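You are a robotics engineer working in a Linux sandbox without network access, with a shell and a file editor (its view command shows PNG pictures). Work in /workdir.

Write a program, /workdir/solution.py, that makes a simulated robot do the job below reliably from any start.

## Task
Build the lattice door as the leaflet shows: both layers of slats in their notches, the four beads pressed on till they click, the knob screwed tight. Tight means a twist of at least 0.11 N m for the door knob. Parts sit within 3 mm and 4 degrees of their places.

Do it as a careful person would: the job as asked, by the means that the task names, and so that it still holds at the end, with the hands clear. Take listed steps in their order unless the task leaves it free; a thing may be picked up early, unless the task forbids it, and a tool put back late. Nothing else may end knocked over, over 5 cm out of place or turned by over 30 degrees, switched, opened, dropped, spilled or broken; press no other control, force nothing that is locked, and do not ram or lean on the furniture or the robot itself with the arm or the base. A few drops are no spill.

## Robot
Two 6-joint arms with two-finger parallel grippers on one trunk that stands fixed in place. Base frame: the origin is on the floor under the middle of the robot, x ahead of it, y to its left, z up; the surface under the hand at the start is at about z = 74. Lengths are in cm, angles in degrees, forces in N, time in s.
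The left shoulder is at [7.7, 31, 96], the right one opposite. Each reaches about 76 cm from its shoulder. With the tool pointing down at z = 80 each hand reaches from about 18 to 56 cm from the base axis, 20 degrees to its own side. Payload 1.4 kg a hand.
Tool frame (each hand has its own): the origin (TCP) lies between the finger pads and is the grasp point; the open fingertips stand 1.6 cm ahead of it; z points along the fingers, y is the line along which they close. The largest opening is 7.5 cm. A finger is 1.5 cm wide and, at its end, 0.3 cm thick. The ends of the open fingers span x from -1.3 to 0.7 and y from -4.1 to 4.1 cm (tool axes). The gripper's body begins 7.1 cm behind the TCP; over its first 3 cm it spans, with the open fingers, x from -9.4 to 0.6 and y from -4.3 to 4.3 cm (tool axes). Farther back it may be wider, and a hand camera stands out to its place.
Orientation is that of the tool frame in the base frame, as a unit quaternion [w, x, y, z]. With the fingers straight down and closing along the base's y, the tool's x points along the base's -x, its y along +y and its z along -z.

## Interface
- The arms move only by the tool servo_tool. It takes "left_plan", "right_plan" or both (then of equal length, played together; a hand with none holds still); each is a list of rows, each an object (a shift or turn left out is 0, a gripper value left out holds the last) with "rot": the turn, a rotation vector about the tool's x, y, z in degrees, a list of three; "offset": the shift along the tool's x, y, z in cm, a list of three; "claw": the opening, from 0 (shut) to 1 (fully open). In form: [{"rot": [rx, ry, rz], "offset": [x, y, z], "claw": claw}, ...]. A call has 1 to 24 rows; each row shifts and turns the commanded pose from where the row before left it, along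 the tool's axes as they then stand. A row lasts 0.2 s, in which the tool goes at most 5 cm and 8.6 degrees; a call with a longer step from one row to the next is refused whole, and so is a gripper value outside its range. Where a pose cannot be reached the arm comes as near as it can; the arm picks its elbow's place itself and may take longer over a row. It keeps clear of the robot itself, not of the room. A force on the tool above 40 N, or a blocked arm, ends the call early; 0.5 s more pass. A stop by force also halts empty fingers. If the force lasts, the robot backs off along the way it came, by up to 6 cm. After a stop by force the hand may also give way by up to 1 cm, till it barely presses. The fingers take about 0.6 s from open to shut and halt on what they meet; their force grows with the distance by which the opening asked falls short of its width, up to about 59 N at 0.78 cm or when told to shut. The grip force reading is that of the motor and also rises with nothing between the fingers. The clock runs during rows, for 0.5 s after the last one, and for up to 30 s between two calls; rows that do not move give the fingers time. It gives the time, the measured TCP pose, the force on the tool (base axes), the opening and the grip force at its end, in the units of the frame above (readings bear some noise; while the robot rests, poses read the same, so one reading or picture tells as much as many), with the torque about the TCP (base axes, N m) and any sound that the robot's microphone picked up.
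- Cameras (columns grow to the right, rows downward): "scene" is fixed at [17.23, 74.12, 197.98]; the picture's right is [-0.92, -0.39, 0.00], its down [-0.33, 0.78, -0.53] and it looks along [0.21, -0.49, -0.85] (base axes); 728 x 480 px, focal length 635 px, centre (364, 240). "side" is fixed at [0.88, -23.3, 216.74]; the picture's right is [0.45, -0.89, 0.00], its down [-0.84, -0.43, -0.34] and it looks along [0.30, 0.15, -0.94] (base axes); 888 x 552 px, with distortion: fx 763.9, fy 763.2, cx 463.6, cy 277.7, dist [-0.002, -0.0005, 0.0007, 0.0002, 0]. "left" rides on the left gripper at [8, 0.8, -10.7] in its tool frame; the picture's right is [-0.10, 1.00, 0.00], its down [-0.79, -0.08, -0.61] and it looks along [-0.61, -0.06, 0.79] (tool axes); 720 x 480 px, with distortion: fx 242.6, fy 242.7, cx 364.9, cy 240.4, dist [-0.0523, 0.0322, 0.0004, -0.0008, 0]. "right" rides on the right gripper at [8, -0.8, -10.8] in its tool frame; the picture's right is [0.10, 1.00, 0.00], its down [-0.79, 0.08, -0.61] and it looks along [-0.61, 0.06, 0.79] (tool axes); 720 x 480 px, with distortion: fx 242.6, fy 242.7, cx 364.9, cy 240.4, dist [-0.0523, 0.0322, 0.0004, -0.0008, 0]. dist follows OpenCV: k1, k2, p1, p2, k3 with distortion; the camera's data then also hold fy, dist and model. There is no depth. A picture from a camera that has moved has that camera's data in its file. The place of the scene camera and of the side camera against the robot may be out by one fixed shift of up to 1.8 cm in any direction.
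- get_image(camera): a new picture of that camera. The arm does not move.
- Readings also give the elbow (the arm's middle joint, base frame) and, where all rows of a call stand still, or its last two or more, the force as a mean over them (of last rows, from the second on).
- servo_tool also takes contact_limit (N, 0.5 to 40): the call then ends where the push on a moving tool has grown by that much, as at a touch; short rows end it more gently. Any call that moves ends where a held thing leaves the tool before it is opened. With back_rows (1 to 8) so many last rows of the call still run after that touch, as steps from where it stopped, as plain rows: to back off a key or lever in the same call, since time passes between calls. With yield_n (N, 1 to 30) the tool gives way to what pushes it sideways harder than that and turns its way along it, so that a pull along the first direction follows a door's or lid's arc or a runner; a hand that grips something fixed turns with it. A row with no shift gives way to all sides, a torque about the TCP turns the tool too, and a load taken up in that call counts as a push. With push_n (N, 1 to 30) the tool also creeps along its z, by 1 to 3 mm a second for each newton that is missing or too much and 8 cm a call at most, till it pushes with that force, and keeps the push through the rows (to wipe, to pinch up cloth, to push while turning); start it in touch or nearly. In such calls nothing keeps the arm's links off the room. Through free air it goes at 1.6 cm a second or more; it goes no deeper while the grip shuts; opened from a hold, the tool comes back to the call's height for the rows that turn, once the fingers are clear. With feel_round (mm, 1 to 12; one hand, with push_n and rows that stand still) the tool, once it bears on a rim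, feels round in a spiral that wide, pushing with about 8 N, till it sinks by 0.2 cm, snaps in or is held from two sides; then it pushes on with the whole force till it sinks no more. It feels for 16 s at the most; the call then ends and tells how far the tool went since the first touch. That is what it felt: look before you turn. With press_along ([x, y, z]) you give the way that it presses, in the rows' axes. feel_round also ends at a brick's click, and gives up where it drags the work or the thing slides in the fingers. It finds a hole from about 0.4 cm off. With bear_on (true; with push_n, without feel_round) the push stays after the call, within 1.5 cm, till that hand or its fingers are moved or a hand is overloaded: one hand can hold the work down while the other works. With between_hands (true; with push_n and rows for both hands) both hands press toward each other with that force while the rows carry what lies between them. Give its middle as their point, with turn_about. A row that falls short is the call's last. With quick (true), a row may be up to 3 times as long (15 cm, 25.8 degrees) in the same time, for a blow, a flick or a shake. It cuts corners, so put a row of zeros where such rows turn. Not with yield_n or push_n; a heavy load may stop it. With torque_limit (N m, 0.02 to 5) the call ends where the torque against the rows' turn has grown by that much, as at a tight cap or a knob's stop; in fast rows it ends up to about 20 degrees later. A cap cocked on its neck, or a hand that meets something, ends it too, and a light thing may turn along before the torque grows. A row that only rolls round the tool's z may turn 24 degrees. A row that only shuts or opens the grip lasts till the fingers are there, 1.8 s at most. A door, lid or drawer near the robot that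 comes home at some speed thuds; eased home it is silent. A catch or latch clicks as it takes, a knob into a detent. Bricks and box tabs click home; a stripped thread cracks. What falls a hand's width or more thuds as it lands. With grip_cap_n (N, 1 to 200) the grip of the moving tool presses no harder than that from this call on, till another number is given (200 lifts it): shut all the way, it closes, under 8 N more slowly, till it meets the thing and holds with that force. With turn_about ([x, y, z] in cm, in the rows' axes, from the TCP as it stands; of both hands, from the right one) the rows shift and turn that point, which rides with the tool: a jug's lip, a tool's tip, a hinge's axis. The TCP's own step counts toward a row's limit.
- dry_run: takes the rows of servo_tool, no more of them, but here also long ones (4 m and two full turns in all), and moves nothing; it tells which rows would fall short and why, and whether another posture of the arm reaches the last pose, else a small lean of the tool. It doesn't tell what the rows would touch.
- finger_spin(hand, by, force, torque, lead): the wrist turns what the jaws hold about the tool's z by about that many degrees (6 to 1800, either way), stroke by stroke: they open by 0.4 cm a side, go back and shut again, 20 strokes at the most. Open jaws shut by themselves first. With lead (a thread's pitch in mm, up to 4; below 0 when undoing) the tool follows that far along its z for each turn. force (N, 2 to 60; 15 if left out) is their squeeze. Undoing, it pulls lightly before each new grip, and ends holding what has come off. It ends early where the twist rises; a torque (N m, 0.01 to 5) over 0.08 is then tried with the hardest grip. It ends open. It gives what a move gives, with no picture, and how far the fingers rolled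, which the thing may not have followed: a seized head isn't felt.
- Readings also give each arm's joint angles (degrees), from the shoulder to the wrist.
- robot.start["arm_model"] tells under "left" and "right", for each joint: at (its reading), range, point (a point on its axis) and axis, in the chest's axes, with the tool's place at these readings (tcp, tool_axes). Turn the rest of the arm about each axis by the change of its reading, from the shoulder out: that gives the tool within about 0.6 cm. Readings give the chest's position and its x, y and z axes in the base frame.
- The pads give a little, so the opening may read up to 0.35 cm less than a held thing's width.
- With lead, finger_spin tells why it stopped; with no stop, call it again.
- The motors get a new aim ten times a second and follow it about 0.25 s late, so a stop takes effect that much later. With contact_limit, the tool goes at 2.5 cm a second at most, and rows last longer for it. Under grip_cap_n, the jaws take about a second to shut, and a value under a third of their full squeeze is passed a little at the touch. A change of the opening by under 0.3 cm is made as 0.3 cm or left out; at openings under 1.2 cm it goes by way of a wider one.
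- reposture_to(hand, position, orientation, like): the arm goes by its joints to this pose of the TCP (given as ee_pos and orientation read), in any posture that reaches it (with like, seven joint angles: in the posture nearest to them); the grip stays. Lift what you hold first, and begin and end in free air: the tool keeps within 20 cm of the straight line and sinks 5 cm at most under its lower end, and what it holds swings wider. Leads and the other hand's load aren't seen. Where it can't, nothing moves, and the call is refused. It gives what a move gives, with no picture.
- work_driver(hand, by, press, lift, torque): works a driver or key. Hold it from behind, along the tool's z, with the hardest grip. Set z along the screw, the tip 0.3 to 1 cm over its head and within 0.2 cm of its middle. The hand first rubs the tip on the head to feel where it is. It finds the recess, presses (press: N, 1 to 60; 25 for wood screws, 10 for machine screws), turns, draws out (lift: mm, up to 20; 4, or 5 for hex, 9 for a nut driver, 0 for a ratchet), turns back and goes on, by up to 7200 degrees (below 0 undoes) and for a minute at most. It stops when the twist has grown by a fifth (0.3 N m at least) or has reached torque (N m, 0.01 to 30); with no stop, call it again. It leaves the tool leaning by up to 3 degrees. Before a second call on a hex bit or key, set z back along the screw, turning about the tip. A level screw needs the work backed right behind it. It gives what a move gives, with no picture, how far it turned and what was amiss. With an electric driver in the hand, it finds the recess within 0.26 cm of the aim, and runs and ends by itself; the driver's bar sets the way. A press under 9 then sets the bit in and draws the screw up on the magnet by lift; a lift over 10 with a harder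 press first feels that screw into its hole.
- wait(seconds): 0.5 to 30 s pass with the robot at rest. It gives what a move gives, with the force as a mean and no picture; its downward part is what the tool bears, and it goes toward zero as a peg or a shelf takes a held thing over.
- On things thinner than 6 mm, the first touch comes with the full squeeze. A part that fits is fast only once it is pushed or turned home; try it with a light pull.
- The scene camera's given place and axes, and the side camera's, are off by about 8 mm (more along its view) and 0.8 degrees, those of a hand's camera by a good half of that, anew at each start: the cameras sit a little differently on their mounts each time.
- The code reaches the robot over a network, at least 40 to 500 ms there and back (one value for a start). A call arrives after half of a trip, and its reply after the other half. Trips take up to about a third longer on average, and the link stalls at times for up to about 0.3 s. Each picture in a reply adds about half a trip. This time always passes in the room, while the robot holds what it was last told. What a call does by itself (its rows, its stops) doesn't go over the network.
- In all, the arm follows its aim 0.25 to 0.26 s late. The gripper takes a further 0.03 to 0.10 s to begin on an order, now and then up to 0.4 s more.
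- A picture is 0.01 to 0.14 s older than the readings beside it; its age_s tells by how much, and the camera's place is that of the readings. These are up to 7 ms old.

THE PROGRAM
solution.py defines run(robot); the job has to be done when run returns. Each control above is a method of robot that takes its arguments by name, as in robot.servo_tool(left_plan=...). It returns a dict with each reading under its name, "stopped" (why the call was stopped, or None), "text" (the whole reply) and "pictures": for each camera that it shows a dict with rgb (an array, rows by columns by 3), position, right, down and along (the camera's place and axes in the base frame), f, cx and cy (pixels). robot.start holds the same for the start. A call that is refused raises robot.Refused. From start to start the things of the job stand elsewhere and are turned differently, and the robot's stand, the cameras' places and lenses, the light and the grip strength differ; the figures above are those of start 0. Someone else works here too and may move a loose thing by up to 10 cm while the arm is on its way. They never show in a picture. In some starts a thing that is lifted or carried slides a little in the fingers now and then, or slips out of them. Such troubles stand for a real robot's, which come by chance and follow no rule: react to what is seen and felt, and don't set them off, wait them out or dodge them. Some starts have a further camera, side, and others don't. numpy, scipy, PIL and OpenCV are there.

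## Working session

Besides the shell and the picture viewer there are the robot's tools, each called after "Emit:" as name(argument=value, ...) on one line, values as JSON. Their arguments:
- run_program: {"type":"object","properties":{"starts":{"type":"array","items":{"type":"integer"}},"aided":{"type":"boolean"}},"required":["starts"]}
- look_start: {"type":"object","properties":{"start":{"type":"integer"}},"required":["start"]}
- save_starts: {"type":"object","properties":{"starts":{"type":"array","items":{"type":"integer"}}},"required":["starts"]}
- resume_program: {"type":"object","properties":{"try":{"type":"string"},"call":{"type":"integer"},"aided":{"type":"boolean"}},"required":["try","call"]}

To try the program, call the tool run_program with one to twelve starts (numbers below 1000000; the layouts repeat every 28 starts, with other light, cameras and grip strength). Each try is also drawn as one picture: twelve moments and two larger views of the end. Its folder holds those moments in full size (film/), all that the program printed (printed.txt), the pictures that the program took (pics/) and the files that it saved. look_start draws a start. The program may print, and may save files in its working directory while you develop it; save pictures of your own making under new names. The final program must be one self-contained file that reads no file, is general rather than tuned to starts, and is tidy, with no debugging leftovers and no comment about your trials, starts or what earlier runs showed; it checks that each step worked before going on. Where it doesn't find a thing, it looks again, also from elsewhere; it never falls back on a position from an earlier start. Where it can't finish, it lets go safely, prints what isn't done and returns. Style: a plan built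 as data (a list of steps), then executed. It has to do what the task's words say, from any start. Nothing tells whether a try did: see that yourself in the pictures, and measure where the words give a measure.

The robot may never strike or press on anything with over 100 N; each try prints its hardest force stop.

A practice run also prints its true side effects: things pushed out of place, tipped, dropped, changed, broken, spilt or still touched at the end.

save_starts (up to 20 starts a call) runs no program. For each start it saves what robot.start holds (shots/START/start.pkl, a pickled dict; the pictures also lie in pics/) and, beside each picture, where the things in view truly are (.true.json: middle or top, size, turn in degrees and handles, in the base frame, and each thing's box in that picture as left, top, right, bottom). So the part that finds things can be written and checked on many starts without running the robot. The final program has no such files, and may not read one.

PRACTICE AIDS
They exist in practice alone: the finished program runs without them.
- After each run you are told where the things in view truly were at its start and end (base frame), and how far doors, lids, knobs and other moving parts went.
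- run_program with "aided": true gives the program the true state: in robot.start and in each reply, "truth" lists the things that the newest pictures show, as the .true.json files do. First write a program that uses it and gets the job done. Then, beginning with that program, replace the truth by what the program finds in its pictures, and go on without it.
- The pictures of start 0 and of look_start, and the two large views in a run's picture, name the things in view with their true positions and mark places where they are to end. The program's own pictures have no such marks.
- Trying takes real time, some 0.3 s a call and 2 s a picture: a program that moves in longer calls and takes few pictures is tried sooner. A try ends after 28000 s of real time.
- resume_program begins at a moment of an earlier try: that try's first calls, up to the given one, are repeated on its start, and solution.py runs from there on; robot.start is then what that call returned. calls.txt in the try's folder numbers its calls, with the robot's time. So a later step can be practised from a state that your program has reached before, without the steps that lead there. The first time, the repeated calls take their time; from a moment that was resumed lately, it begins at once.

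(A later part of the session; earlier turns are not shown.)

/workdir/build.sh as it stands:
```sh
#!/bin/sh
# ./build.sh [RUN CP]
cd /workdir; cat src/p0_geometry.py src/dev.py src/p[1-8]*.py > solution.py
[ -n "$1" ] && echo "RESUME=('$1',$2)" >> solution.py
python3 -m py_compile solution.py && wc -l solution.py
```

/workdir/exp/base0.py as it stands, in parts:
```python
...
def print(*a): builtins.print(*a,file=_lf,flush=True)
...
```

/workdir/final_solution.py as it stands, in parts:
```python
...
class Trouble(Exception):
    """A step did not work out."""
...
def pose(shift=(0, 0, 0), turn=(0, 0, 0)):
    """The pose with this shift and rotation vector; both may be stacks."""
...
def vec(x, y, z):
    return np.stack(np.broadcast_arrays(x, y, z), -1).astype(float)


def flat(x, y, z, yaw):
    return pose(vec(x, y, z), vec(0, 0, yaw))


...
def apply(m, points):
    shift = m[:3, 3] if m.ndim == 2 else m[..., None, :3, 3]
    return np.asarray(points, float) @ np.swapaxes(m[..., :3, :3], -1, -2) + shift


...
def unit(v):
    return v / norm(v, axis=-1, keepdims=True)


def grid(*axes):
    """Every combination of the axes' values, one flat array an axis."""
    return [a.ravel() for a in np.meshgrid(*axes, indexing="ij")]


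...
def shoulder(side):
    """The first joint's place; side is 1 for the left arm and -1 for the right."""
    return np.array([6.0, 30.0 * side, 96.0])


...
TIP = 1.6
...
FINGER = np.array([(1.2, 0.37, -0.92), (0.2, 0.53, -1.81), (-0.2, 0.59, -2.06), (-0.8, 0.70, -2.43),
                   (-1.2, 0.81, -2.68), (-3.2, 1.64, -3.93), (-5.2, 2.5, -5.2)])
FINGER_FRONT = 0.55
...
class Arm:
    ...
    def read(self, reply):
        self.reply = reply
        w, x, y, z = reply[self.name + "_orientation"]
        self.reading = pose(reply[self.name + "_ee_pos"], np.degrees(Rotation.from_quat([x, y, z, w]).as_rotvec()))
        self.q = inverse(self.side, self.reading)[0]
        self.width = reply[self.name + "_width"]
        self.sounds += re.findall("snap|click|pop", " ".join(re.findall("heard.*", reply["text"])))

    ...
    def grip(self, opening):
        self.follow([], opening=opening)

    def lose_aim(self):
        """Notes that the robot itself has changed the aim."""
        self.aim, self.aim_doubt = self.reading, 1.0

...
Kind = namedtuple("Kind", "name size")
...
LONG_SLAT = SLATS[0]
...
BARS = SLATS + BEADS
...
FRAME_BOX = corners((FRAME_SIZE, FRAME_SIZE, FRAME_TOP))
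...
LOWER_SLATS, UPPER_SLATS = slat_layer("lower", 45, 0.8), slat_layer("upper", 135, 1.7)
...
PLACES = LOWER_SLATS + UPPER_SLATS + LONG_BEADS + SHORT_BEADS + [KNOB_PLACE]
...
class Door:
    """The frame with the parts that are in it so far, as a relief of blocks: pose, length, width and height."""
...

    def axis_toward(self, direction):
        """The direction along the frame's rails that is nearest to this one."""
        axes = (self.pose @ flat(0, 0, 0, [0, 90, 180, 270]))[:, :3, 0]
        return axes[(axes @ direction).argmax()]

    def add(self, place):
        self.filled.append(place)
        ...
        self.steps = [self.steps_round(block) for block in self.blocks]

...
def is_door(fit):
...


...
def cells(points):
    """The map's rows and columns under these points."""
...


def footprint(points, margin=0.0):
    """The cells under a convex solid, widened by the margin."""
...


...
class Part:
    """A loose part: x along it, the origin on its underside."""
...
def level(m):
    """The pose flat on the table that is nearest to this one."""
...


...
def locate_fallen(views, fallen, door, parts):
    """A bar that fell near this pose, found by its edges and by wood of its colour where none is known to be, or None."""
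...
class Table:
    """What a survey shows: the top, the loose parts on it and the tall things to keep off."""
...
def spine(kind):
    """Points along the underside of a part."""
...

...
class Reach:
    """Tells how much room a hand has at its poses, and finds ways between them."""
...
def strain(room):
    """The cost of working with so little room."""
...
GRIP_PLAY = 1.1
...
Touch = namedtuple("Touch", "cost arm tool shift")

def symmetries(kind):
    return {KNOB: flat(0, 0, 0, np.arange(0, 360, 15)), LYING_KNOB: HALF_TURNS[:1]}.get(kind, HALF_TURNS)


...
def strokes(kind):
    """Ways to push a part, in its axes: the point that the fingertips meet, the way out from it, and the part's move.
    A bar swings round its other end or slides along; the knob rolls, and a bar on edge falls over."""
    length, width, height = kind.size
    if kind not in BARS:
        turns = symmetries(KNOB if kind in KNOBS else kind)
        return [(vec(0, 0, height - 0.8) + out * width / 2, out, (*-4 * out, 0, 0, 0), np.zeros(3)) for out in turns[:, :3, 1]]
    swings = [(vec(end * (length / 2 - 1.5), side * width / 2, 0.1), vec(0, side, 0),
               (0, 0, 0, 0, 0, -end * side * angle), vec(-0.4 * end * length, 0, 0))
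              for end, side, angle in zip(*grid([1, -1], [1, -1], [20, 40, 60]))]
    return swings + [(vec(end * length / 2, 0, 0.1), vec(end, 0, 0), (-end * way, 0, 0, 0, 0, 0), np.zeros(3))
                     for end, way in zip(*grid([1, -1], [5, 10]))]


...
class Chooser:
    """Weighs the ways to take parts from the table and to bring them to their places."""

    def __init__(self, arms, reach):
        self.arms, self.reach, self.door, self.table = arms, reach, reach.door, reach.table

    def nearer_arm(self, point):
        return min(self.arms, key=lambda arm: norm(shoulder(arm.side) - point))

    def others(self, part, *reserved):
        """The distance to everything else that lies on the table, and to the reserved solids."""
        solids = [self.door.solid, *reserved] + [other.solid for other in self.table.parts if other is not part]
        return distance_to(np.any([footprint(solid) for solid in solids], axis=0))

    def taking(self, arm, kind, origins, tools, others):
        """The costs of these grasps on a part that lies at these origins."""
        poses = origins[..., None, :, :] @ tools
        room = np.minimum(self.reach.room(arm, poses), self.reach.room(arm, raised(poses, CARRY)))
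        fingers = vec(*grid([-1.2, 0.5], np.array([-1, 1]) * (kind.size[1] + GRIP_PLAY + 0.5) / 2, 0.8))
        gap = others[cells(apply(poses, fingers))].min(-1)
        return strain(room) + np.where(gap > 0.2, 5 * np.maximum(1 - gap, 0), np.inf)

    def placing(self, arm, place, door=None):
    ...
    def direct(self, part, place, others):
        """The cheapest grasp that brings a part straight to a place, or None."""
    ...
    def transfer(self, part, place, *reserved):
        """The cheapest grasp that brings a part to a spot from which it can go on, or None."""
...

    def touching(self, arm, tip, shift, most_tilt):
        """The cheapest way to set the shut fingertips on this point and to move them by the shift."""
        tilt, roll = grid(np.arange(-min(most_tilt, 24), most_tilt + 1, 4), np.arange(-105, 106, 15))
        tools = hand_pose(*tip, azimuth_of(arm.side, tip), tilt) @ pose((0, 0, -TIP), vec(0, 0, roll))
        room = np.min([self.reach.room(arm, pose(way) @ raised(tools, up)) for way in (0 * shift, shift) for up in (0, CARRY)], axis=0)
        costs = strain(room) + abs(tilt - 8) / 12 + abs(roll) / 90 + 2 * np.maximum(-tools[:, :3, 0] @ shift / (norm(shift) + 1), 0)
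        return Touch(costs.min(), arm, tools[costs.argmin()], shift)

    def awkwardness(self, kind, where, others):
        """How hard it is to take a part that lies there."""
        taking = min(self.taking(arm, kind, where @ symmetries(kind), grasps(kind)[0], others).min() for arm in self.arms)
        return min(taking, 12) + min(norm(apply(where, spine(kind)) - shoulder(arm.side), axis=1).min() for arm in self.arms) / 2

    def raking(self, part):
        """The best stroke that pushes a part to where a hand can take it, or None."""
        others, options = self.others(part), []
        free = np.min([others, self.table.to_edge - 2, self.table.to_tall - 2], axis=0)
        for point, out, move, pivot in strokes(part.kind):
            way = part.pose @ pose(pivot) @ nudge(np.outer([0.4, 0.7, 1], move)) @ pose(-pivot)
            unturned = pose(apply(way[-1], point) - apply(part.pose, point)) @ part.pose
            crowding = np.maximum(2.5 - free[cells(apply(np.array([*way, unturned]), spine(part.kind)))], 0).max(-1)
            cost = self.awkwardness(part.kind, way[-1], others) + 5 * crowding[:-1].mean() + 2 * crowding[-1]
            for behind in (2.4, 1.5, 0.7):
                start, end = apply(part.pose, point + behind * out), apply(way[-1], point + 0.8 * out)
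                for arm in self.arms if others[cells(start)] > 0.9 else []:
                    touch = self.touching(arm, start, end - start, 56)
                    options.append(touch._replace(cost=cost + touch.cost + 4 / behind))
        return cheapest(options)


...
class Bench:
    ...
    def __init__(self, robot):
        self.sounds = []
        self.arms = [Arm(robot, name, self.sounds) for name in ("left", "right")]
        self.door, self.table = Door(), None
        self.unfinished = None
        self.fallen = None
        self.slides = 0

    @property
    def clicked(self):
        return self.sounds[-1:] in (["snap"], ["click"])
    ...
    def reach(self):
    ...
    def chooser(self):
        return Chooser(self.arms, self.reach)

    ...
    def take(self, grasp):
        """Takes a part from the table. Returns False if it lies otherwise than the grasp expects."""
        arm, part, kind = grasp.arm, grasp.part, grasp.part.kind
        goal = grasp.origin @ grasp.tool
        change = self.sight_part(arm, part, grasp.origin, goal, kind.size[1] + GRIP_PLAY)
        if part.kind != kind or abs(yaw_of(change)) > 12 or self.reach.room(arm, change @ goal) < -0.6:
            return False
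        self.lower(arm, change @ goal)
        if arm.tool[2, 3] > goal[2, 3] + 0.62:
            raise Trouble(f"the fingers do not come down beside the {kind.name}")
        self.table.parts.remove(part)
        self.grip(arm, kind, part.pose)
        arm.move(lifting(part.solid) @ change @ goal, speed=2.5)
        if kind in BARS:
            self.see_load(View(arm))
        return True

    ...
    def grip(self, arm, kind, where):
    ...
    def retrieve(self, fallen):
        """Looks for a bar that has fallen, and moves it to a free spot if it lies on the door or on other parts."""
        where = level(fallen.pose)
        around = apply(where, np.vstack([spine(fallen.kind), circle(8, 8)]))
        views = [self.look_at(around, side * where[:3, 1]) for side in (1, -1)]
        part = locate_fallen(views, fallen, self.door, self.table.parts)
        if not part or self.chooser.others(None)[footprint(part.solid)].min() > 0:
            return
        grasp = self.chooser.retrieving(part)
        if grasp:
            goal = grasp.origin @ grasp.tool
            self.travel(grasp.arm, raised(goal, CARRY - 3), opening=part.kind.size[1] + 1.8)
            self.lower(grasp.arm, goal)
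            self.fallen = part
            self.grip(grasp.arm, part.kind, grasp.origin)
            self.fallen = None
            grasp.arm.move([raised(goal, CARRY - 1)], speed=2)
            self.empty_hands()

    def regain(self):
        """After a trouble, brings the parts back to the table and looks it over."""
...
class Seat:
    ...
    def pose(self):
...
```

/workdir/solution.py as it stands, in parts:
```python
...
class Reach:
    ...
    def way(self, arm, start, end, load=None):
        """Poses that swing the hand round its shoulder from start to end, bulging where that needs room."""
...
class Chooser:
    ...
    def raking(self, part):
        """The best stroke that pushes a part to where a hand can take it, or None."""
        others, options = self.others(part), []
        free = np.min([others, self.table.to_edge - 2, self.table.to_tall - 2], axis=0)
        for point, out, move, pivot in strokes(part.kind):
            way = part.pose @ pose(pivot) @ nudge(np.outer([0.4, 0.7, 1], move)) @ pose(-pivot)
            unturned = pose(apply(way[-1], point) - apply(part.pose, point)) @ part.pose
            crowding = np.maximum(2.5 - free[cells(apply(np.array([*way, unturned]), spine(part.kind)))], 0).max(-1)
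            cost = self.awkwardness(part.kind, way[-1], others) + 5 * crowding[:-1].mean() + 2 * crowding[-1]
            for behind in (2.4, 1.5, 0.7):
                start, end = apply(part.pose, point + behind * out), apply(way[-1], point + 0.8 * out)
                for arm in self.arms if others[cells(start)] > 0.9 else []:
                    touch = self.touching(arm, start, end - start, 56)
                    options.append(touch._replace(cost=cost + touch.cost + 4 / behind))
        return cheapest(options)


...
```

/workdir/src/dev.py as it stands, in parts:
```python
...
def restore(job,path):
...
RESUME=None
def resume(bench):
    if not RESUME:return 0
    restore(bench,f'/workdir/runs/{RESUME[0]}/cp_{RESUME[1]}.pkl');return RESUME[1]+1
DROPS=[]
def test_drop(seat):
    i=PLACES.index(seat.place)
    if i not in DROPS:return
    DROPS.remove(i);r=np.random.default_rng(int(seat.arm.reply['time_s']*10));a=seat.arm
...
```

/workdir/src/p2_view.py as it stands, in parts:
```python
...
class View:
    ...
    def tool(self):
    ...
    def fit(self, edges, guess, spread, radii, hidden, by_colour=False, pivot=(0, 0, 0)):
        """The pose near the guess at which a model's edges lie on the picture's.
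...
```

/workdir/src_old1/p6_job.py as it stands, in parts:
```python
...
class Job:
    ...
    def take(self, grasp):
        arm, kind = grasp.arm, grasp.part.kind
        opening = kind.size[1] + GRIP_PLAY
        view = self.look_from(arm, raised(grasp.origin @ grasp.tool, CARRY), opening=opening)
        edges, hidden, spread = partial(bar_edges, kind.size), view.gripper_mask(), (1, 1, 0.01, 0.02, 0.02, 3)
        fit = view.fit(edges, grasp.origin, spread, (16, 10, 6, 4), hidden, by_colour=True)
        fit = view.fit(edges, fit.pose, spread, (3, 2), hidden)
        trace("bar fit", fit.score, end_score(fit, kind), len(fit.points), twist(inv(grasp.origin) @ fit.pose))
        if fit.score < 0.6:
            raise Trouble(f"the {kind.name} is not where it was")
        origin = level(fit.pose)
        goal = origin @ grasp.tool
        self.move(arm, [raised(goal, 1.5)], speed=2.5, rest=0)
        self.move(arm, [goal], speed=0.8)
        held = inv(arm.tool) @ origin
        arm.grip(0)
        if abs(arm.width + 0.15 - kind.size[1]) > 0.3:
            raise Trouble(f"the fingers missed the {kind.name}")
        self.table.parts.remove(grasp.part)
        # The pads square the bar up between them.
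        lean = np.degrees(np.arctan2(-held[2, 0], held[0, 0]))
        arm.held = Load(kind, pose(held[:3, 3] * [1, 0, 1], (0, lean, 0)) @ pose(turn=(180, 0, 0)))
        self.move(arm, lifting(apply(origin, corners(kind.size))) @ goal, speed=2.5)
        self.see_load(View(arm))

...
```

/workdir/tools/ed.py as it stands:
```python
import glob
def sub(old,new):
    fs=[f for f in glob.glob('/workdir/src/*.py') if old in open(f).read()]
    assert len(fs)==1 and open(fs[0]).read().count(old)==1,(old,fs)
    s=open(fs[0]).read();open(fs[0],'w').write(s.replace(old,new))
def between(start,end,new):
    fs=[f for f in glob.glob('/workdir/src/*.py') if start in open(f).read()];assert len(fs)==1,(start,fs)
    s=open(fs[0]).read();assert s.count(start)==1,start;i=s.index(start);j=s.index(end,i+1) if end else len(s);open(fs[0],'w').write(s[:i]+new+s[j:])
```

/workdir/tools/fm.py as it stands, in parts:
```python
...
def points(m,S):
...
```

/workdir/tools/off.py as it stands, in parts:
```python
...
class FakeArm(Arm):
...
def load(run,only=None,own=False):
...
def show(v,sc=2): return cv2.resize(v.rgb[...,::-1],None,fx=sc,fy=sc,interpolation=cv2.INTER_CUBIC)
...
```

View /workdir/v/a.png

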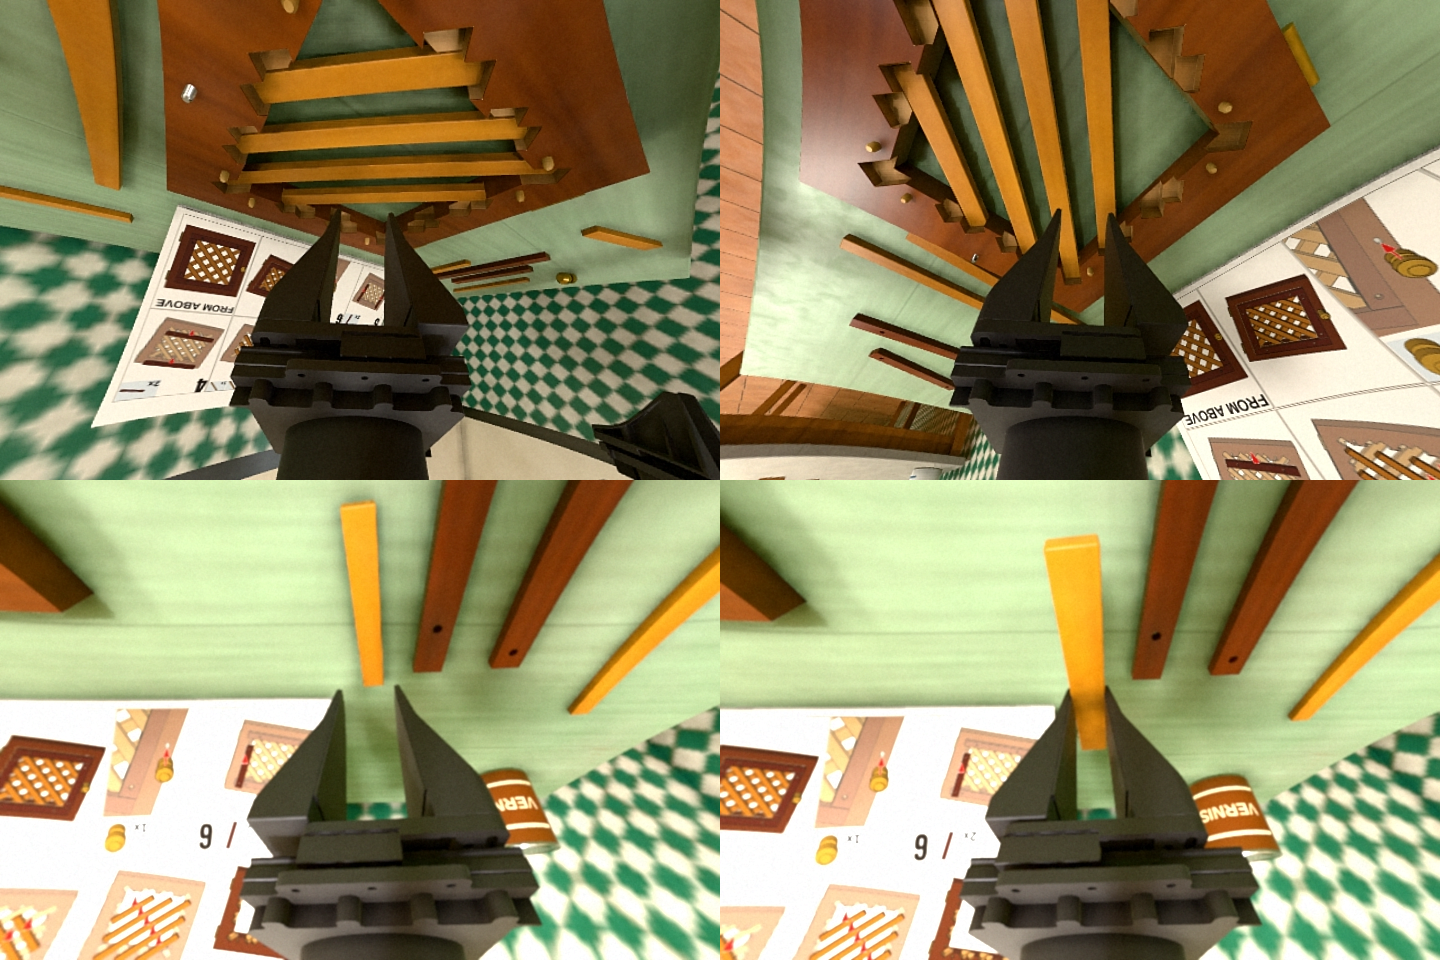

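```bash
cd /workdir && cat > exp/s1.py <<'E'
exec(open('/workdir/tools/off.py').read())
arms,views=load('/workdir/runs/049_start318',only=[90,91,92,93],own=True)
ims=[show(v,.9) for v in views]
cv2.imwrite('/workdir/v/a.png',np.vstack([np.hstack(ims[:2]),np.hstack(ims[2:4])]))
E
python3 exp/s1.py; sed -n 470,535p runs/049_start318/log.txt | cut -c1-200
```

```text
    ~~~~~~~~~~~~~~~~~^^^^^^^^^^^^^^^^^^^^^^^^^^^^^^^^^^^^^^^^^^^^^^^^^^^^^^^^^^^^^^
  File "solution.py", line 1349, in travel
    self.swing(arm, goal, **options)
    ~~~~~~~~~~^^^^^^^^^^^^^^^^^^^^^^
  File "solution.py", line 1339, in swing
    arm.move(self.reach.way(arm, arm.goal, goal, load), speed=4.5, **options)
    ~~~~~~~~^^^^^^^^^^^^^^^^^^^^^^^^^^^^^^^^^^^^^^^^^^^^^^^^^^^^^^^^^^^^^^^^^
  File "solution.py", line 309, in move
    raise Trouble(reason)
<run_path>.Trouble: stopped in row 9 (right hand): the held thing left the tool; the commanded pose is now the measured one

left t 491 at [28.06 45.05 94.94] lag [ 0.06  0.05 -0.06] [0.02 0.14 0.34] w 2.90 
left t 492 at [28.06 45.05 94.94] lag [ 0.06  0.05 -0.06] [0.02 0.14 0.34] w 2.90 
right t 492 at [ 34.21 -14.71  83.08] lag [ 0.02 -0.05 -0.01] [ 0.14 -0.08 -0.01] w 0.00 
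right t 494 at [ 34.19 -14.68  83.08] lag [ 0.   -0.02 -0.01] [ 0.14 -0.08 -0.01] w 2.90 
right t 494 at [ 34.19 -14.68  83.08] lag [ 0.   -0.02 -0.01] [ 0.14 -0.08 -0.01] w 2.90 
outlook 9.48 1.00 0.57 59.25
right t 498 at [ 40.59 -14.05  87.05] lag [-0.04  0.05  0.06] [0.19 0.05 0.05] w 0.00 
view 92 right
outlook 10.64 1.00 0.63 149.90
right t 504 at [40.76 -9.16 87.03] lag [ 0.09 -0.2   0.03] [-0.02  0.03 -0.14] w 0.00 
right t 505 at [40.65 -8.2  86.89] lag [ 0.03 -0.11 -0.12] [-0.1   0.16 -0.38] w 0.00 
view 93 right
fallen long slat 0.43 0.04 [44.56  3.2  76.51] -79.75
right t 514 at [ 28.08 -45.06  94.97] lag [ 0.08 -0.05 -0.03] [ 0.01  0.21 -0.11] w 0.00 
left t 515 at [28.06 45.06 94.94] lag [ 0.06  0.06 -0.06] [0.01 0.15 0.47] w 7.49 
view 94 left
left t 517 at [ 41.94  50.06 101.94] lag [-0.06  0.06 -0.07] [0.14 0.24 0.49] w 7.49 
view 95 left
left t 520 at [ 42.07  23.99 101.73] lag [ 0.07 -0.01 -0.28] [0.45 0.53 0.29] w 7.49 
view 96 left
left t 523 at [27.9  22.08 94.97] lag [-0.11  0.08 -0.04] [0.03 0.2  0.08] w 7.49 
view 97 left
left t 525 at [27.83  4.05 95.05] lag [-0.18  0.05  0.05] [0.1  0.09 0.43] w 7.49 
view 98 left
left t 527 at [ 37.91   4.08 100.58] lag [-0.1   0.08 -0.44] [ 0.27  0.83 -0.05] w 7.49 
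view 99 left
left t 531 at [28.29 45.06 94.82] lag [ 0.28  0.06 -0.19] [0.1  0.27 0.11] w 7.49 
right t 532 at [ 28.01 -44.97  94.92] lag [ 0.02  0.03 -0.09] [-0.22  0.24 -0.1 ] w 7.49 
view 100 right
right t 535 at [ 41.79 -49.97 102.01] lag [-0.21  0.03  0.01] [0.39 0.3  0.13] w 7.49 
view 101 right
right t 538 at [ 42.01 -24.02 102.06] lag [ 0.02 -0.02  0.05] [ 0.01 -0.03 -0.12] w 7.49 
view 102 right
right t 540 at [ 28.09 -22.15  95.08] lag [ 0.1  -0.15  0.09] [ 0.24 -0.44  0.06] w 7.49 
view 103 right
right t 542 at [27.89 -4.02 94.98] lag [-0.11 -0.01 -0.01] [-0.07 -0.41  0.02] w 7.49 
view 104 right
right t 544 at [ 37.92  -3.92 101.01] lag [-0.09  0.08 -0.  ] [ 0.04  0.38 -0.04] w 7.49 
view 105 right
door search 0.92 983 [37.59 -3.01 73.89] 98.11
found short slat [26.53 29.95] 111.00 gain 0.78 red 0.52 free 1.00
found long slat [ 41.76 -17.96] 9.00 gain 0.84 red 0.61 free 1.00
found medium slat [ 38.16 -27.56] 178.50 gain 0.92 red 0.58 free 1.00
found long bead [ 42.8  -43.93] 0.00 gain 1.00 red 0.93 free 1.00
found long bead [46.78 32.05] 1.50 gain 0.99 red 0.85 free 1.00
found short bead [ 44.48 -55.36] 160.50 gain 1.00 red 0.92 free 1.00
found short bead [48.97 38.61] 3.00 gain 0.96 red 0.87 free 1.00
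found medium slat [53.87 48.86] 7.50 gain 0.84 red 0.54 free 1.00
found short slat [ 72.18 -28.4 ] 97.50 gain 0.92 red 0.55 free 1.00
knobs [(5.1, array([37.08, 48.17]))]
knob fit lying knob [ -0.35  -0.26 295.99] contrast 1.45 [339, 842, 723, 720, 722, 842, 840]
costs [49.76]
===== upper long slat [0. 0.] long slat [ 41.76 -17.96]
RAKE right Kind(name='long slat', size=(28.6, 1.8, 0.9)) 35.30 [ 57.73 -15.49  75.6 ] [ 0.33  0.09 -0.94] [-6.52 -1.03  0.  ]
right t 552 at [ 57.89 -15.38  82.73] lag [0.16 0.11 0.13] [-0.01 -0.07 -0.27] w 0.00 
```

View /workdir/v/a.png

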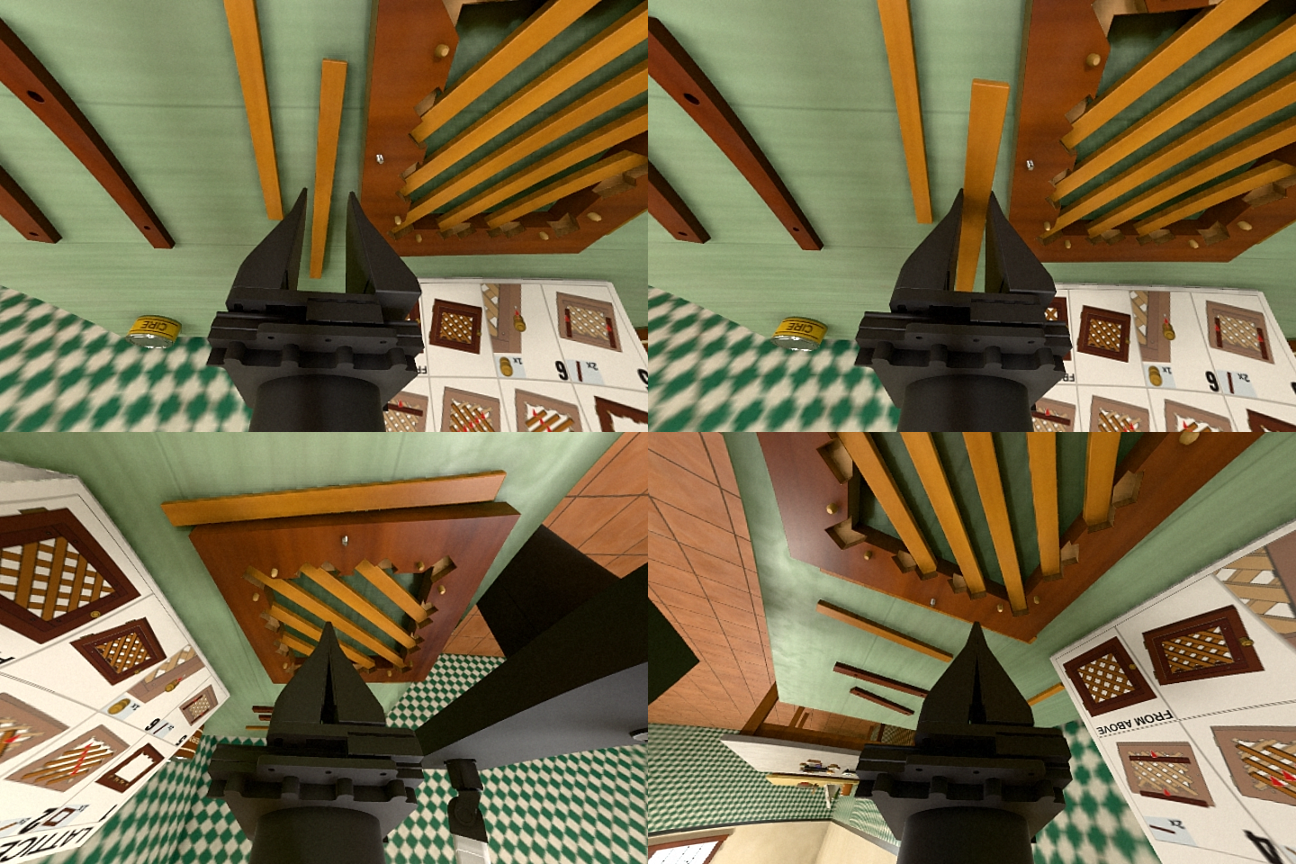

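```bash
cd /workdir && python3 - <<'E'
exec(open('tools/ed.py').read())
sub('''    def axis_toward(self, direction):''','''    def distance(self, points):
        """How far the nearest of these points is from the frame."""
        return norm(np.maximum(abs(apply(inv(self.pose), points)) - FRAME_BOX.max(0), 0), axis=-1).min(-1)

    def axis_toward(self, direction):''')
sub('''def symmetries(kind):''','''def finger_faces(opening):
    """Points on the fingers' outer faces, in tool axes."""
    z, share, side = grid(np.arange(1.2, -4, -0.7), np.linspace(0, 1, 4), [-1, 1])
    thick, back = (np.interp(-z, -FINGER[:, 0], FINGER[:, i]) for i in (1, 2))
    return vec(FINGER_FRONT + share * (back - FINGER_FRONT), side * (opening / 2 + thick), z)


def symmetries(kind):''')
sub('''        fingers = vec(*grid([-1.2, 0.5], np.array([-1, 1]) * (kind.size[1] + GRIP_PLAY + 0.5) / 2, 0.8))
        gap = others[cells(apply(poses, fingers))].min(-1)
        return strain(room) + np.where(gap > 0.2, 5 * np.maximum(1 - gap, 0), np.inf)
''','''        opening = kind.size[1] + GRIP_PLAY
        tips = vec(*grid([-1.2, 0.5], np.array([-1, 1]) * (opening + 0.5) / 2, 0.8))
        gap = np.minimum(others[cells(apply(poses, tips))].min(-1), self.door.distance(apply(poses, finger_faces(opening))))
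        return strain(room) + np.where(gap > 0.2 + self.wariness, 5 * np.maximum(1 + self.wariness - gap, 0), np.inf)
''')
sub('''    """Weighs the ways to take parts from the table and to bring them to their places."""

    def __init__(self, arms, reach):
        self.arms, self.reach, self.door, self.table = arms, reach, reach.door, reach.table
''','''    """Weighs the ways to take parts from the table and to bring them to their places.
    Wariness is the extra gap that the fingers are to have beside them."""

    def __init__(self, arms, reach, wariness):
        self.arms, self.reach, self.wariness = arms, reach, wariness
        self.door, self.table = reach.door, reach.table
''')
sub('''        return Chooser(self.arms, self.reach)''','''        return Chooser(self.arms, self.reach, self.wariness)''')
sub('''        self.slides = 0

''','''        self.slides = 0
        self.wariness = 0.0

''')
sub('''            raise Trouble(f"the fingers do not come down beside the {kind.name}")
        self.table.parts.remove(part)
        self.grip(arm, kind, part.pose)
''','''            self.wariness = min(self.wariness + 0.4, 1.2)
            raise Trouble(f"the fingers do not come down beside the {kind.name}")
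        self.table.parts.remove(part)
        self.grip(arm, kind, part.pose)
        self.wariness = 0.0
''')
sub('''    def touching(self, arm, tip, shift, most_tilt):
        """The cheapest way to set the shut fingertips on this point and to move them by the shift."""''','''    def touching(self, arm, tip, shift, most_tilt, spare_door=False):
        """The cheapest way to set the shut fingertips on this point and to move them by the shift."""''')
sub('''        return Touch(costs.min(), arm, tools[costs.argmin()], shift)
''','''        if spare_door:
            sweep = apply(tools, finger_faces(0)) + np.linspace(0, 1, 9)[:, None, None, None] * shift
            costs += 15 * np.maximum(0.7 - self.door.distance(sweep).min(0), 0)
        return Touch(costs.min(), arm, tools[costs.argmin()], shift)
''')
sub('''touch = self.touching(arm, start, end - start, 56)''','''touch = self.touching(arm, start, end - start, 56, spare_door=True)''')
sub('''zip(*grid([1, -1], [5, 10]))]''','''zip(*grid([1, -1], [5, 10, 15, 20]))]''')
sub('''        part = locate_fallen(views, fallen, self.door, self.table.parts)
''','''        fit = self.door.fit(views[-1], self.door.pose)
        if is_door(fit):
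            self.door.pose = level(fit.pose)
        part = locate_fallen(views, fallen, self.door, self.table.parts)
''')
sub('''    restore(bench,f'/workdir/runs/{RESUME[0]}/cp_{RESUME[1]}.pkl');return RESUME[1]+1''','''    restore(bench,f'/workdir/runs/{RESUME[0]}/cp_{RESUME[1]}.pkl')
    if len(RESUME)>2:
        for a in bench.arms:a.lose_aim()
        bench.regain()
    return RESUME[1]+1''')
E
cat > exp/rk.py <<'E'
exec(open('/workdir/tools/off.py').read())
def trace(*a):pass
def setup(run,cp):
    d=pickle.load(open(f'/workdir/runs/{run}/cp_{cp}.pkl','rb'))
    arms=[FakeArm(h) for h in('left','right')]
    for a,e,m in zip(arms,d['errors'],d['aims']):a.errors=e;a.aim=m
    door=Door();door.pose=d['door'];[door.add(p) for p in PLACES[:d['filled']]]
    t=Table.__new__(Table);t.__dict__.update(d['table']);t.parts=[Part(Kind(*k),p) for k,p in d['parts']]
    return arms,door,t
if __name__=='__main__':
    arms,door,t=setup('049_start318',6)
    door.pose=flat(37.59,-3.01,74,98.11)
    p=[p for p in t.parts if p.kind==LONG_SLAT][0];p.pose=flat(41.76,-17.96,74,9)
    for i in range(4):
        c=Chooser(arms,Reach(door,t),0);t0=time.time()
        g=c.direct(p,UPPER_SLATS[0],c.others(p)) or c.transfer(p,UPPER_SLATS[0])
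        if g: print('grasp',g.cost,g.arm.name,(g.origin@g.tool)[:3,3],g.spot and g.spot.pose[:3,3],time.time()-t0);break
        k=c.raking(p);print('rake',k.cost,k.arm.name,k.tool[:3,3],k.tool[:3,0],k.tool[:3,2],k.shift,time.time()-t0)
        p.pose=pose(k.shift-1.2*unit(k.shift))@p.pose
E
python3 exp/rk.py
```

```text
rake 46.39478020294504 right [ 25.07 -20.67  75.68] [-0.19  0.98  0.04] [ 0.13  0.06 -0.99] [6.52 1.03 0.  ] 2.3786141872406006
grasp 14.629651628214237 right [ 55.19 -15.83  75.72] [ 49.5 -35.   74. ] 0.2953336238861084
```

```bash
cd /workdir && cat > exp/rk2.py <<'E'
src=open('/workdir/exp/rk.py').read().split("if __name__")[0];exec(src)
import os
rng=np.random.default_rng(int(sys.argv[1]))
runs=[r.split('/')[-2] for r in sorted(glob.glob('/workdir/runs/0[34][0-9]_start*/cp_3.pkl')) if r.split('/')[-2][:3] in('038','039','040','042')]
n=0
while n<int(sys.argv[2]):
    run=rng.choice(runs);arms,door,t=setup(run,3)
    bars=[p for p in t.parts if p.kind in BARS];p=bars[rng.integers(len(bars))]
    side=rng.choice([0,90,-90]);ax=door.axis_toward((1,0,0));base=flat(*door.pose[:2,3],74,np.degrees(np.arctan2(ax[1],ax[0]))+side)
    gap=rng.uniform(.1,1.2);off=rng.uniform(-8,8)
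    p.pose=base@flat(14+gap+p.kind.size[1]/2,off,0,90)
    rest=[footprint(o.solid,0.3) for o in t.parts if o is not p]
    if (np.any(rest,axis=0)&footprint(p.solid)).any() or t.to_edge[cells(p.pose[:3,3])]<2 or t.to_tall[footprint(p.solid)].min()<.5:continue
    n+=1;place=[q for q in PLACES[2:] if q.kind==p.kind][0];log=[]
    for i in range(6):
        c=Chooser(arms,Reach(door,t),0)
        g=c.direct(p,place,c.others(p)) or c.transfer(p,place)
        if g: log.append('GRASP %.0f'%g.cost);break
        k=c.raking(p)
        if not k: log.append('NONE');break
        along=k.shift@p.pose[:3,0]
        sweep=apply(k.tool,finger_faces(0))+np.linspace(0,1,9)[:,None,None]*k.shift
        log.append('rake %.0f %s gap %.2f'%(k.cost,k.shift[:2].round(0),door.distance(sweep).min()))
        if abs(along)>.98*norm(k.shift):
            tip=apply(k.tool,(0,0,TIP));behind=norm((tip-p.pose[:3,3])[:2])-p.kind.size[0]/2
            p.pose=pose(k.shift-(behind-.5)*unit(k.shift))@p.pose
        else: log.append('SWING');break
    print(run,p.kind.name,side,'%.1f %.0f'%(gap,off),'door x %.0f'%door.pose[0,3],log,flush=True)
E
(python3 exp/rk2.py 1 22 > /tmp/r1.txt & python3 exp/rk2.py 2 22 > /tmp/r2.txt; wait); cat /tmp/r1.txt /tmp/r2.txt
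```

```text
040_start207 short slat -90 0.3 7 door x 39 ['rake 43 [-17.  -0.] gap 0.59', 'rake 48 [6. 0.] gap 0.56', 'rake 43 [-7. -0.] gap 0.60', 'rake 48 [6. 0.] gap 0.56', 'rake 43 [-7. -0.] gap 0.60', 'rake 48 [6. 0.] gap 0.56']
042_start231 short slat 0 0.6 5 door x 43 ['rake 63 [ -1. -20.] gap 0.00', 'GRASP 8']
039_start204 long slat 90 0.1 4 door x 44 ['GRASP 9']
040_start214 short slat 90 0.5 5 door x 42 ['rake 47 [ 7. -0.] gap 0.79', 'rake 46 [-7.  0.] gap 0.76', 'rake 47 [ 7. -0.] gap 0.79', 'rake 46 [-7.  0.] gap 0.76', 'rake 47 [ 7. -0.] gap 0.79', 'rake 46 [-7.  0.] gap 0.76']
038_start131 long bead 0 0.2 -2 door x 42 ['rake 56 [-0. 12.] gap 0.32', 'GRASP 18']
040_start205 short slat 0 0.4 4 door x 42 ['rake 53 [ 1. 21.] gap 0.00', 'GRASP 9']
038_start108 short slat 90 1.2 7 door x 44 ['rake 34 [22.  0.] gap 1.48', 'GRASP 7']
040_start207 medium slat -90 0.7 -4 door x 39 ['rake 39 [17.  0.] gap 0.70', 'GRASP 13']
042_start222 long bead 0 0.7 -6 door x 45 ['GRASP 9']
042_start232 medium slat 90 1.0 2 door x 44 ['rake 34 [12.  0.] gap 1.24', 'GRASP 10']
042_start224 short slat 90 0.7 -1 door x 45 ['rake 41 [17. -2.] gap 1.01', 'GRASP 9']
038_start107 medium slat 0 0.8 6 door x 42 ['rake 54 [ -1. -16.] gap 0.00', 'GRASP 6']
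039_start202 short slat -90 1.0 0 door x 44 ['rake 35 [17. -0.] gap 1.36', 'GRASP 6']
039_start204 long bead 90 0.9 -6 door x 44 ['rake 32 [7. 0.] gap 1.53', 'GRASP 12']
040_start214 short bead 0 1.0 -5 door x 42 ['rake 42 [-0. -7.] gap 0.70', 'GRASP 9']
040_start220 long bead -90 0.3 -7 door x 44 ['GRASP 15']
039_start202 short bead -90 1.1 -0 door x 44 ['rake 33 [12. -0.] gap 1.71', 'GRASP 13']
042_start228 long bead 0 0.1 2 door x 42 ['rake 49 [-1.  7.] gap 0.25', 'GRASP 7']
039_start203 short slat 90 0.4 -5 door x 43 ['rake 41 [12. -1.] gap 0.72', 'GRASP 7']
042_start226 short slat 90 1.0 7 door x 44 ['rake 35 [22.  1.] gap 1.28', 'GRASP 6']
042_start229 short slat 0 1.1 -1 door x 43 ['rake 50 [-1.  7.] gap 0.78', 'rake 50 [-1.  7.] gap 0.75', 'rake 56 [-1. 12.] gap 0.52', 'GRASP 9']
040_start207 short slat 90 0.1 3 door x 39 ['rake 45 [-7. -0.] gap 0.69', 'rake 53 [6. 0.] gap 0.42', 'rake 45 [-7. -0.] gap 0.69', 'rake 53 [6. 0.] gap 0.42', 'rake 45 [-7. -0.] gap 0.69', 'rake 53 [6. 0.] gap 0.42']
042_start227 long slat 0 1.0 -7 door x 42 ['rake 42 [-1. 12.] gap 0.48', 'GRASP 8']
039_start205 long bead 90 0.9 -5 door x 35 ['rake 34 [ 6. -1.] gap 1.10', 'GRASP 10']
042_start228 medium slat 90 0.8 1 door x 42 ['rake 31 [12.  1.] gap 1.10', 'GRASP 8']
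039_start204 long bead 0 0.6 3 door x 44 ['rake 58 [ 0. -7.] gap 0.46', 'rake 59 [-0.  7.] gap 0.31', 'rake 58 [ 0. -7.] gap 0.46', 'rake 59 [-0.  7.] gap 0.31', 'rake 58 [ 0. -7.] gap 0.46', 'rake 59 [-0.  7.] gap 0.31']
042_start231 medium slat 0 1.2 3 door x 43 ['rake 51 [0. 7.] gap 0.64', 'rake 48 [13. -4.] gap 1.55', 'SWING']
040_start218 long slat 90 0.3 -2 door x 42 ['rake 39 [ 7. -1.] gap 0.63', 'GRASP 10']
040_start215 short bead -90 1.0 -3 door x 42 ['rake 30 [17.  0.] gap 1.60', 'GRASP 7']
042_start229 short bead -90 0.6 3 door x 43 ['rake 34 [12.  1.] gap 1.15', 'GRASP 7']
040_start221 long slat 90 0.3 6 door x 45 ['GRASP 6']
038_start110 long bead -90 1.0 2 door x 45 ['rake 28 [ 6. -2.] gap 1.13', 'GRASP 12']
040_start205 medium slat 90 0.8 6 door x 42 ['rake 37 [-7.  0.] gap 0.85', 'GRASP 7']
040_start213 short slat 90 1.1 2 door x 42 ['rake 37 [-7.  0.] gap 0.75', 'rake 36 [-7.  0.] gap 0.70', 'rake 26 [0. 5.] gap 0.79', 'SWING']
038_start109 short bead 90 0.9 -3 door x 45 ['rake 33 [12. -1.] gap 1.48', 'GRASP 7']
040_start212 short slat 90 0.6 6 door x 42 ['rake 48 [21.  2.] gap 0.89', 'GRASP 6']
040_start221 medium slat -90 0.5 8 door x 45 ['GRASP 14']
042_start224 short bead 0 0.5 -5 door x 45 ['rake 54 [1. 7.] gap 0.54', 'rake 57 [1. 7.] gap 0.45', 'rake 58 [ -2. -17.] gap 0.00', 'GRASP 9']
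042_start223 long bead 0 0.3 2 door x 39 ['rake 40 [0. 7.] gap 0.67', 'GRASP 13']
038_start180 short slat 0 1.0 -6 door x 42 ['rake 41 [ -1. -12.] gap 0.73', 'GRASP 4']
038_start106 short slat 90 0.6 2 door x 42 ['rake 38 [17. -2.] gap 0.98', 'GRASP 5']
040_start217 medium slat 90 0.9 1 door x 44 ['rake 39 [12. -0.] gap 1.21', 'GRASP 12']
042_start231 short bead 90 0.7 7 door x 43 ['rake 37 [22. -1.] gap 1.04', 'GRASP 7']
040_start214 short bead 0 0.7 -7 door x 42 ['rake 49 [0. 7.] gap 0.72', 'rake 48 [-0. -6.] gap 0.53', 'rake 49 [0. 7.] gap 0.72', 'rake 48 [-0. -6.] gap 0.53', 'rake 49 [0. 7.] gap 0.72', 'rake 48 [-0. -6.] gap 0.53']
```

```bash
cd /workdir && python3 - <<'E'
exec(open('tools/ed.py').read())
sub('''        """How far the nearest of these points is from the frame."""
        return norm(np.maximum(abs(apply(inv(self.pose), points)) - FRAME_BOX.max(0), 0), axis=-1).min(-1)
''','''        """How far the nearest of these points is from the frame; below 0 within it."""
        beyond = abs(apply(inv(self.pose), points)) - FRAME_BOX.max(0)
        return (norm(np.maximum(beyond, 0), axis=-1) + np.minimum(beyond.max(-1), 0)).min(-1)
''')
sub('''        return min(taking, 12) + min(norm(apply(where, spine(kind)) - shoulder(arm.side), axis=1).min() for arm in self.arms) / 2
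''','''        points = apply(where, spine(kind))
        hemmed_in = max(4.5 - self.door.distance(points[:, None]).max(), 0)
        return min(taking, 12) + 6 * hemmed_in + min(norm(points - shoulder(arm.side), axis=1).min() for arm in self.arms) / 2
''')
E
(python3 exp/rk2.py 1 22 > /tmp/r1.txt & python3 exp/rk2.py 2 22 > /tmp/r2.txt; wait); cat /tmp/r1.txt /tmp/r2.txt
```

```text
040_start207 short slat -90 0.3 7 door x 39 ['rake 46 [-22.  -0.] gap 0.59', 'rake 48 [  4. -10.] gap 0.82', 'SWING']
042_start231 short slat 0 0.6 5 door x 43 ['rake 67 [ 1. 12.] gap -0.09', 'rake 47 [-5.  0.] gap 4.93', 'SWING']
039_start204 long slat 90 0.1 4 door x 44 ['GRASP 9']
040_start214 short slat 90 0.5 5 door x 42 ['rake 50 [-12.   1.] gap 0.90', 'GRASP 9']
038_start131 long bead 0 0.2 -2 door x 42 ['rake 56 [-0. 12.] gap 0.32', 'GRASP 18']
040_start205 short slat 0 0.4 4 door x 42 ['rake 62 [ 1. 21.] gap -0.51', 'GRASP 9']
038_start108 short slat 90 1.2 7 door x 44 ['rake 34 [22.  0.] gap 1.48', 'GRASP 7']
040_start207 medium slat -90 0.7 -4 door x 39 ['rake 39 [17.  0.] gap 0.70', 'GRASP 13']
042_start222 long bead 0 0.7 -6 door x 45 ['GRASP 9']
042_start232 medium slat 90 1.0 2 door x 44 ['rake 34 [12.  0.] gap 1.24', 'GRASP 10']
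042_start224 short slat 90 0.7 -1 door x 45 ['rake 41 [17. -2.] gap 1.01', 'GRASP 9']
038_start107 medium slat 0 0.8 6 door x 42 ['rake 55 [0. 7.] gap 0.78', 'rake 56 [0. 7.] gap 0.44', 'rake 52 [-8. -0.] gap 7.58', 'SWING']
039_start202 short slat -90 1.0 0 door x 44 ['rake 35 [17. -0.] gap 1.36', 'GRASP 6']
039_start204 long bead 90 0.9 -6 door x 44 ['rake 32 [7. 0.] gap 1.53', 'GRASP 12']
040_start214 short bead 0 1.0 -5 door x 42 ['rake 42 [-0. -7.] gap 0.70', 'GRASP 9']
040_start220 long bead -90 0.3 -7 door x 44 ['GRASP 15']
039_start202 short bead -90 1.1 -0 door x 44 ['rake 33 [12. -0.] gap 1.71', 'GRASP 13']
042_start228 long bead 0 0.1 2 door x 42 ['rake 49 [-1.  7.] gap 0.25', 'GRASP 7']
039_start203 short slat 90 0.4 -5 door x 43 ['rake 41 [12. -1.] gap 0.72', 'GRASP 7']
042_start226 short slat 90 1.0 7 door x 44 ['rake 35 [22.  1.] gap 1.28', 'GRASP 6']
042_start229 short slat 0 1.1 -1 door x 43 ['rake 51 [-2. 21.] gap 0.56', 'GRASP 9']
040_start207 short slat 90 0.1 3 door x 39 ['rake 50 [17.  0.] gap 0.41', 'GRASP 11']
042_start227 long slat 0 1.0 -7 door x 42 ['rake 43 [-1. 17.] gap 0.31', 'GRASP 3']
039_start205 long bead 90 0.9 -5 door x 35 ['rake 34 [ 6. -1.] gap 1.10', 'GRASP 10']
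042_start228 medium slat 90 0.8 1 door x 42 ['rake 31 [12.  1.] gap 1.10', 'GRASP 8']
039_start204 long bead 0 0.6 3 door x 44 ['rake 61 [-0.  7.] gap 0.15', 'rake 54 [ 8. -0.] gap 0.71', 'SWING']
042_start231 medium slat 0 1.2 3 door x 43 ['rake 51 [0. 7.] gap 0.64', 'rake 48 [13. -4.] gap 1.55', 'SWING']
040_start218 long slat 90 0.3 -2 door x 42 ['rake 39 [ 7. -1.] gap 0.63', 'GRASP 10']
040_start215 short bead -90 1.0 -3 door x 42 ['rake 30 [17.  0.] gap 1.60', 'GRASP 7']
042_start229 short bead -90 0.6 3 door x 43 ['rake 34 [12.  1.] gap 1.15', 'GRASP 7']
040_start221 long slat 90 0.3 6 door x 45 ['GRASP 6']
038_start110 long bead -90 1.0 2 door x 45 ['rake 28 [ 6. -2.] gap 1.13', 'GRASP 12']
040_start205 medium slat 90 0.8 6 door x 42 ['rake 37 [-7.  0.] gap 0.85', 'GRASP 7']
040_start213 short slat 90 1.1 2 door x 42 ['rake 37 [-12.   0.] gap 0.75', 'rake 26 [0. 5.] gap 1.09', 'SWING']
038_start109 short bead 90 0.9 -3 door x 45 ['rake 33 [12. -1.] gap 1.48', 'GRASP 7']
040_start212 short slat 90 0.6 6 door x 42 ['rake 48 [21.  2.] gap 0.89', 'GRASP 6']
040_start221 medium slat -90 0.5 8 door x 45 ['GRASP 14']
042_start224 short bead 0 0.5 -5 door x 45 ['rake 58 [-1. -7.] gap 0.03', 'GRASP 10']
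042_start223 long bead 0 0.3 2 door x 39 ['rake 42 [0. 7.] gap 0.67', 'GRASP 13']
038_start180 short slat 0 1.0 -6 door x 42 ['rake 41 [ -1. -12.] gap 0.73', 'GRASP 4']
038_start106 short slat 90 0.6 2 door x 42 ['rake 38 [17. -2.] gap 0.98', 'GRASP 5']
040_start217 medium slat 90 0.9 1 door x 44 ['rake 39 [12. -0.] gap 1.21', 'GRASP 12']
042_start231 short bead 90 0.7 7 door x 43 ['rake 37 [22. -1.] gap 1.04', 'GRASP 7']
040_start214 short bead 0 0.7 -7 door x 42 ['rake 50 [-0. -7.] gap 0.72', 'GRASP 3']
```

```bash
cd /workdir && python3 - <<'E'
exec(open('tools/ed.py').read())
sub('''            unturned = pose(apply(way[-1], point)''','''            if self.table.to_edge[cells(way[-1][:3, 3])] < min(4, self.table.to_edge[cells(part.pose[:3, 3])]):
                continue
            unturned = pose(apply(way[-1], point)''')
E
./build.sh && echo "RESUME=('049_start318',6,'regain')" >> solution.py
```

```text
2031 solution.py
```

Emit:
resume_program(try="049_start318", call=294)

```text
start 318: the program ran to its end; ended at 2239 s after 1055 calls; force stops 0; side effects: none; picture: runs/050_start318/film.png
truly, at the start (base frame, cm): door frame middle [42.0, -3.1, 75.8], turned 90.0 degrees; long slat middle [39.9, 15.5, 74.4], turned -3.0 degrees; medium slat middle [43.6, 21.8, 74.4], turned -6.0 degrees; medium slat middle [53.7, 49.0, 74.4], turned -172.0 degrees; short slat middle [26.6, 30.0, 74.4], turned 112.0 degrees; short slat middle [53.2, 27.5, 74.4], turned 6.0 degrees; long slat middle [46.8, -22.5, 74.4], turned -4.0 degrees; medium slat middle [37.9, -27.5, 74.4], turned -1.0 degrees; medium slat middle [44.0, -33.5, 74.4], turned 0.0 degrees; short slat middle [42.8, -38.7, 74.4], turned 171.0 degrees; short slat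 middle [72.1, -28.4, 74.4], turned -84.0 degrees; long bead middle [46.6, 32.2, 74.5], turned 2.0 degrees; short bead middle [48.6, 38.6, 74.5], turned -86.0 degrees; long bead middle [42.6, -43.7, 74.5], turned -2.0 degrees; short bead middle [44.3, -55.2, 74.5], turned 70.0 degrees; door knob middle [36.6, 47.8, 75.2], turned 114.0 degrees
truly, at the end (base frame, cm): door frame middle [37.7, -2.8, 75.8], turned 98.0 degrees; long slat middle [37.8, -3.2, 75.2], turned -37.0 degrees; medium slat middle [35.4, -6.3, 75.2], turned -37.0 degrees; medium slat middle [34.5, -0.7, 76.1], turned 54.0 degrees; short slat middle [31.3, 1.6, 76.1], turned -127.0 degrees; short slat middle [42.5, 3.3, 75.2], turned -37.0 degrees; long slat middle [37.7, -3.2, 76.1], turned 53.0 degrees; medium slat middle [41.0, -5.6, 76.1], turned 53.0 degrees; medium slat middle [40.2, 0.1, 75.2], turned -37.0 degrees; short slat middle [32.9, -9.6, 75.2], turned 144.0 degrees; short slat middle [44.1, -7.9, 76.1], turned 54.0 degrees; long bead middle [27.8, -4.6, 77.1], turned -82.0 degrees; short bead middle [36.2, 6.8, 77.1], turned -82.0 degrees; long bead middle [47.6, -1.7, 77.1], turned 98.0 degrees; short bead middle [39.2, -13.0, 77.1], turned 98.0 degrees; door knob middle [39.6, -15.8, 78.3], turned -11.0 degrees
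lay one upper long slat: the long slat is not where it was
lay one upper long slat: the long slat is not where it was
lay one upper long slat: the long slat is not where it was
lay one upper long slat: the long slat is not where it was
lay one upper long slat: the fingers do not come down beside the long slat
lay one upper long slat: the upper long slat does not lie in its notches
lay one upper long slat: the upper long slat does not lie in its notches
press on one short bead: the short bead has slid in the fingers
screw the knob tight: no knob is to be seen
screw the knob tight: stopped in row 6 (left hand): the held thing left the tool; the commanded pose is now the measured one
The lattice door is built.
```

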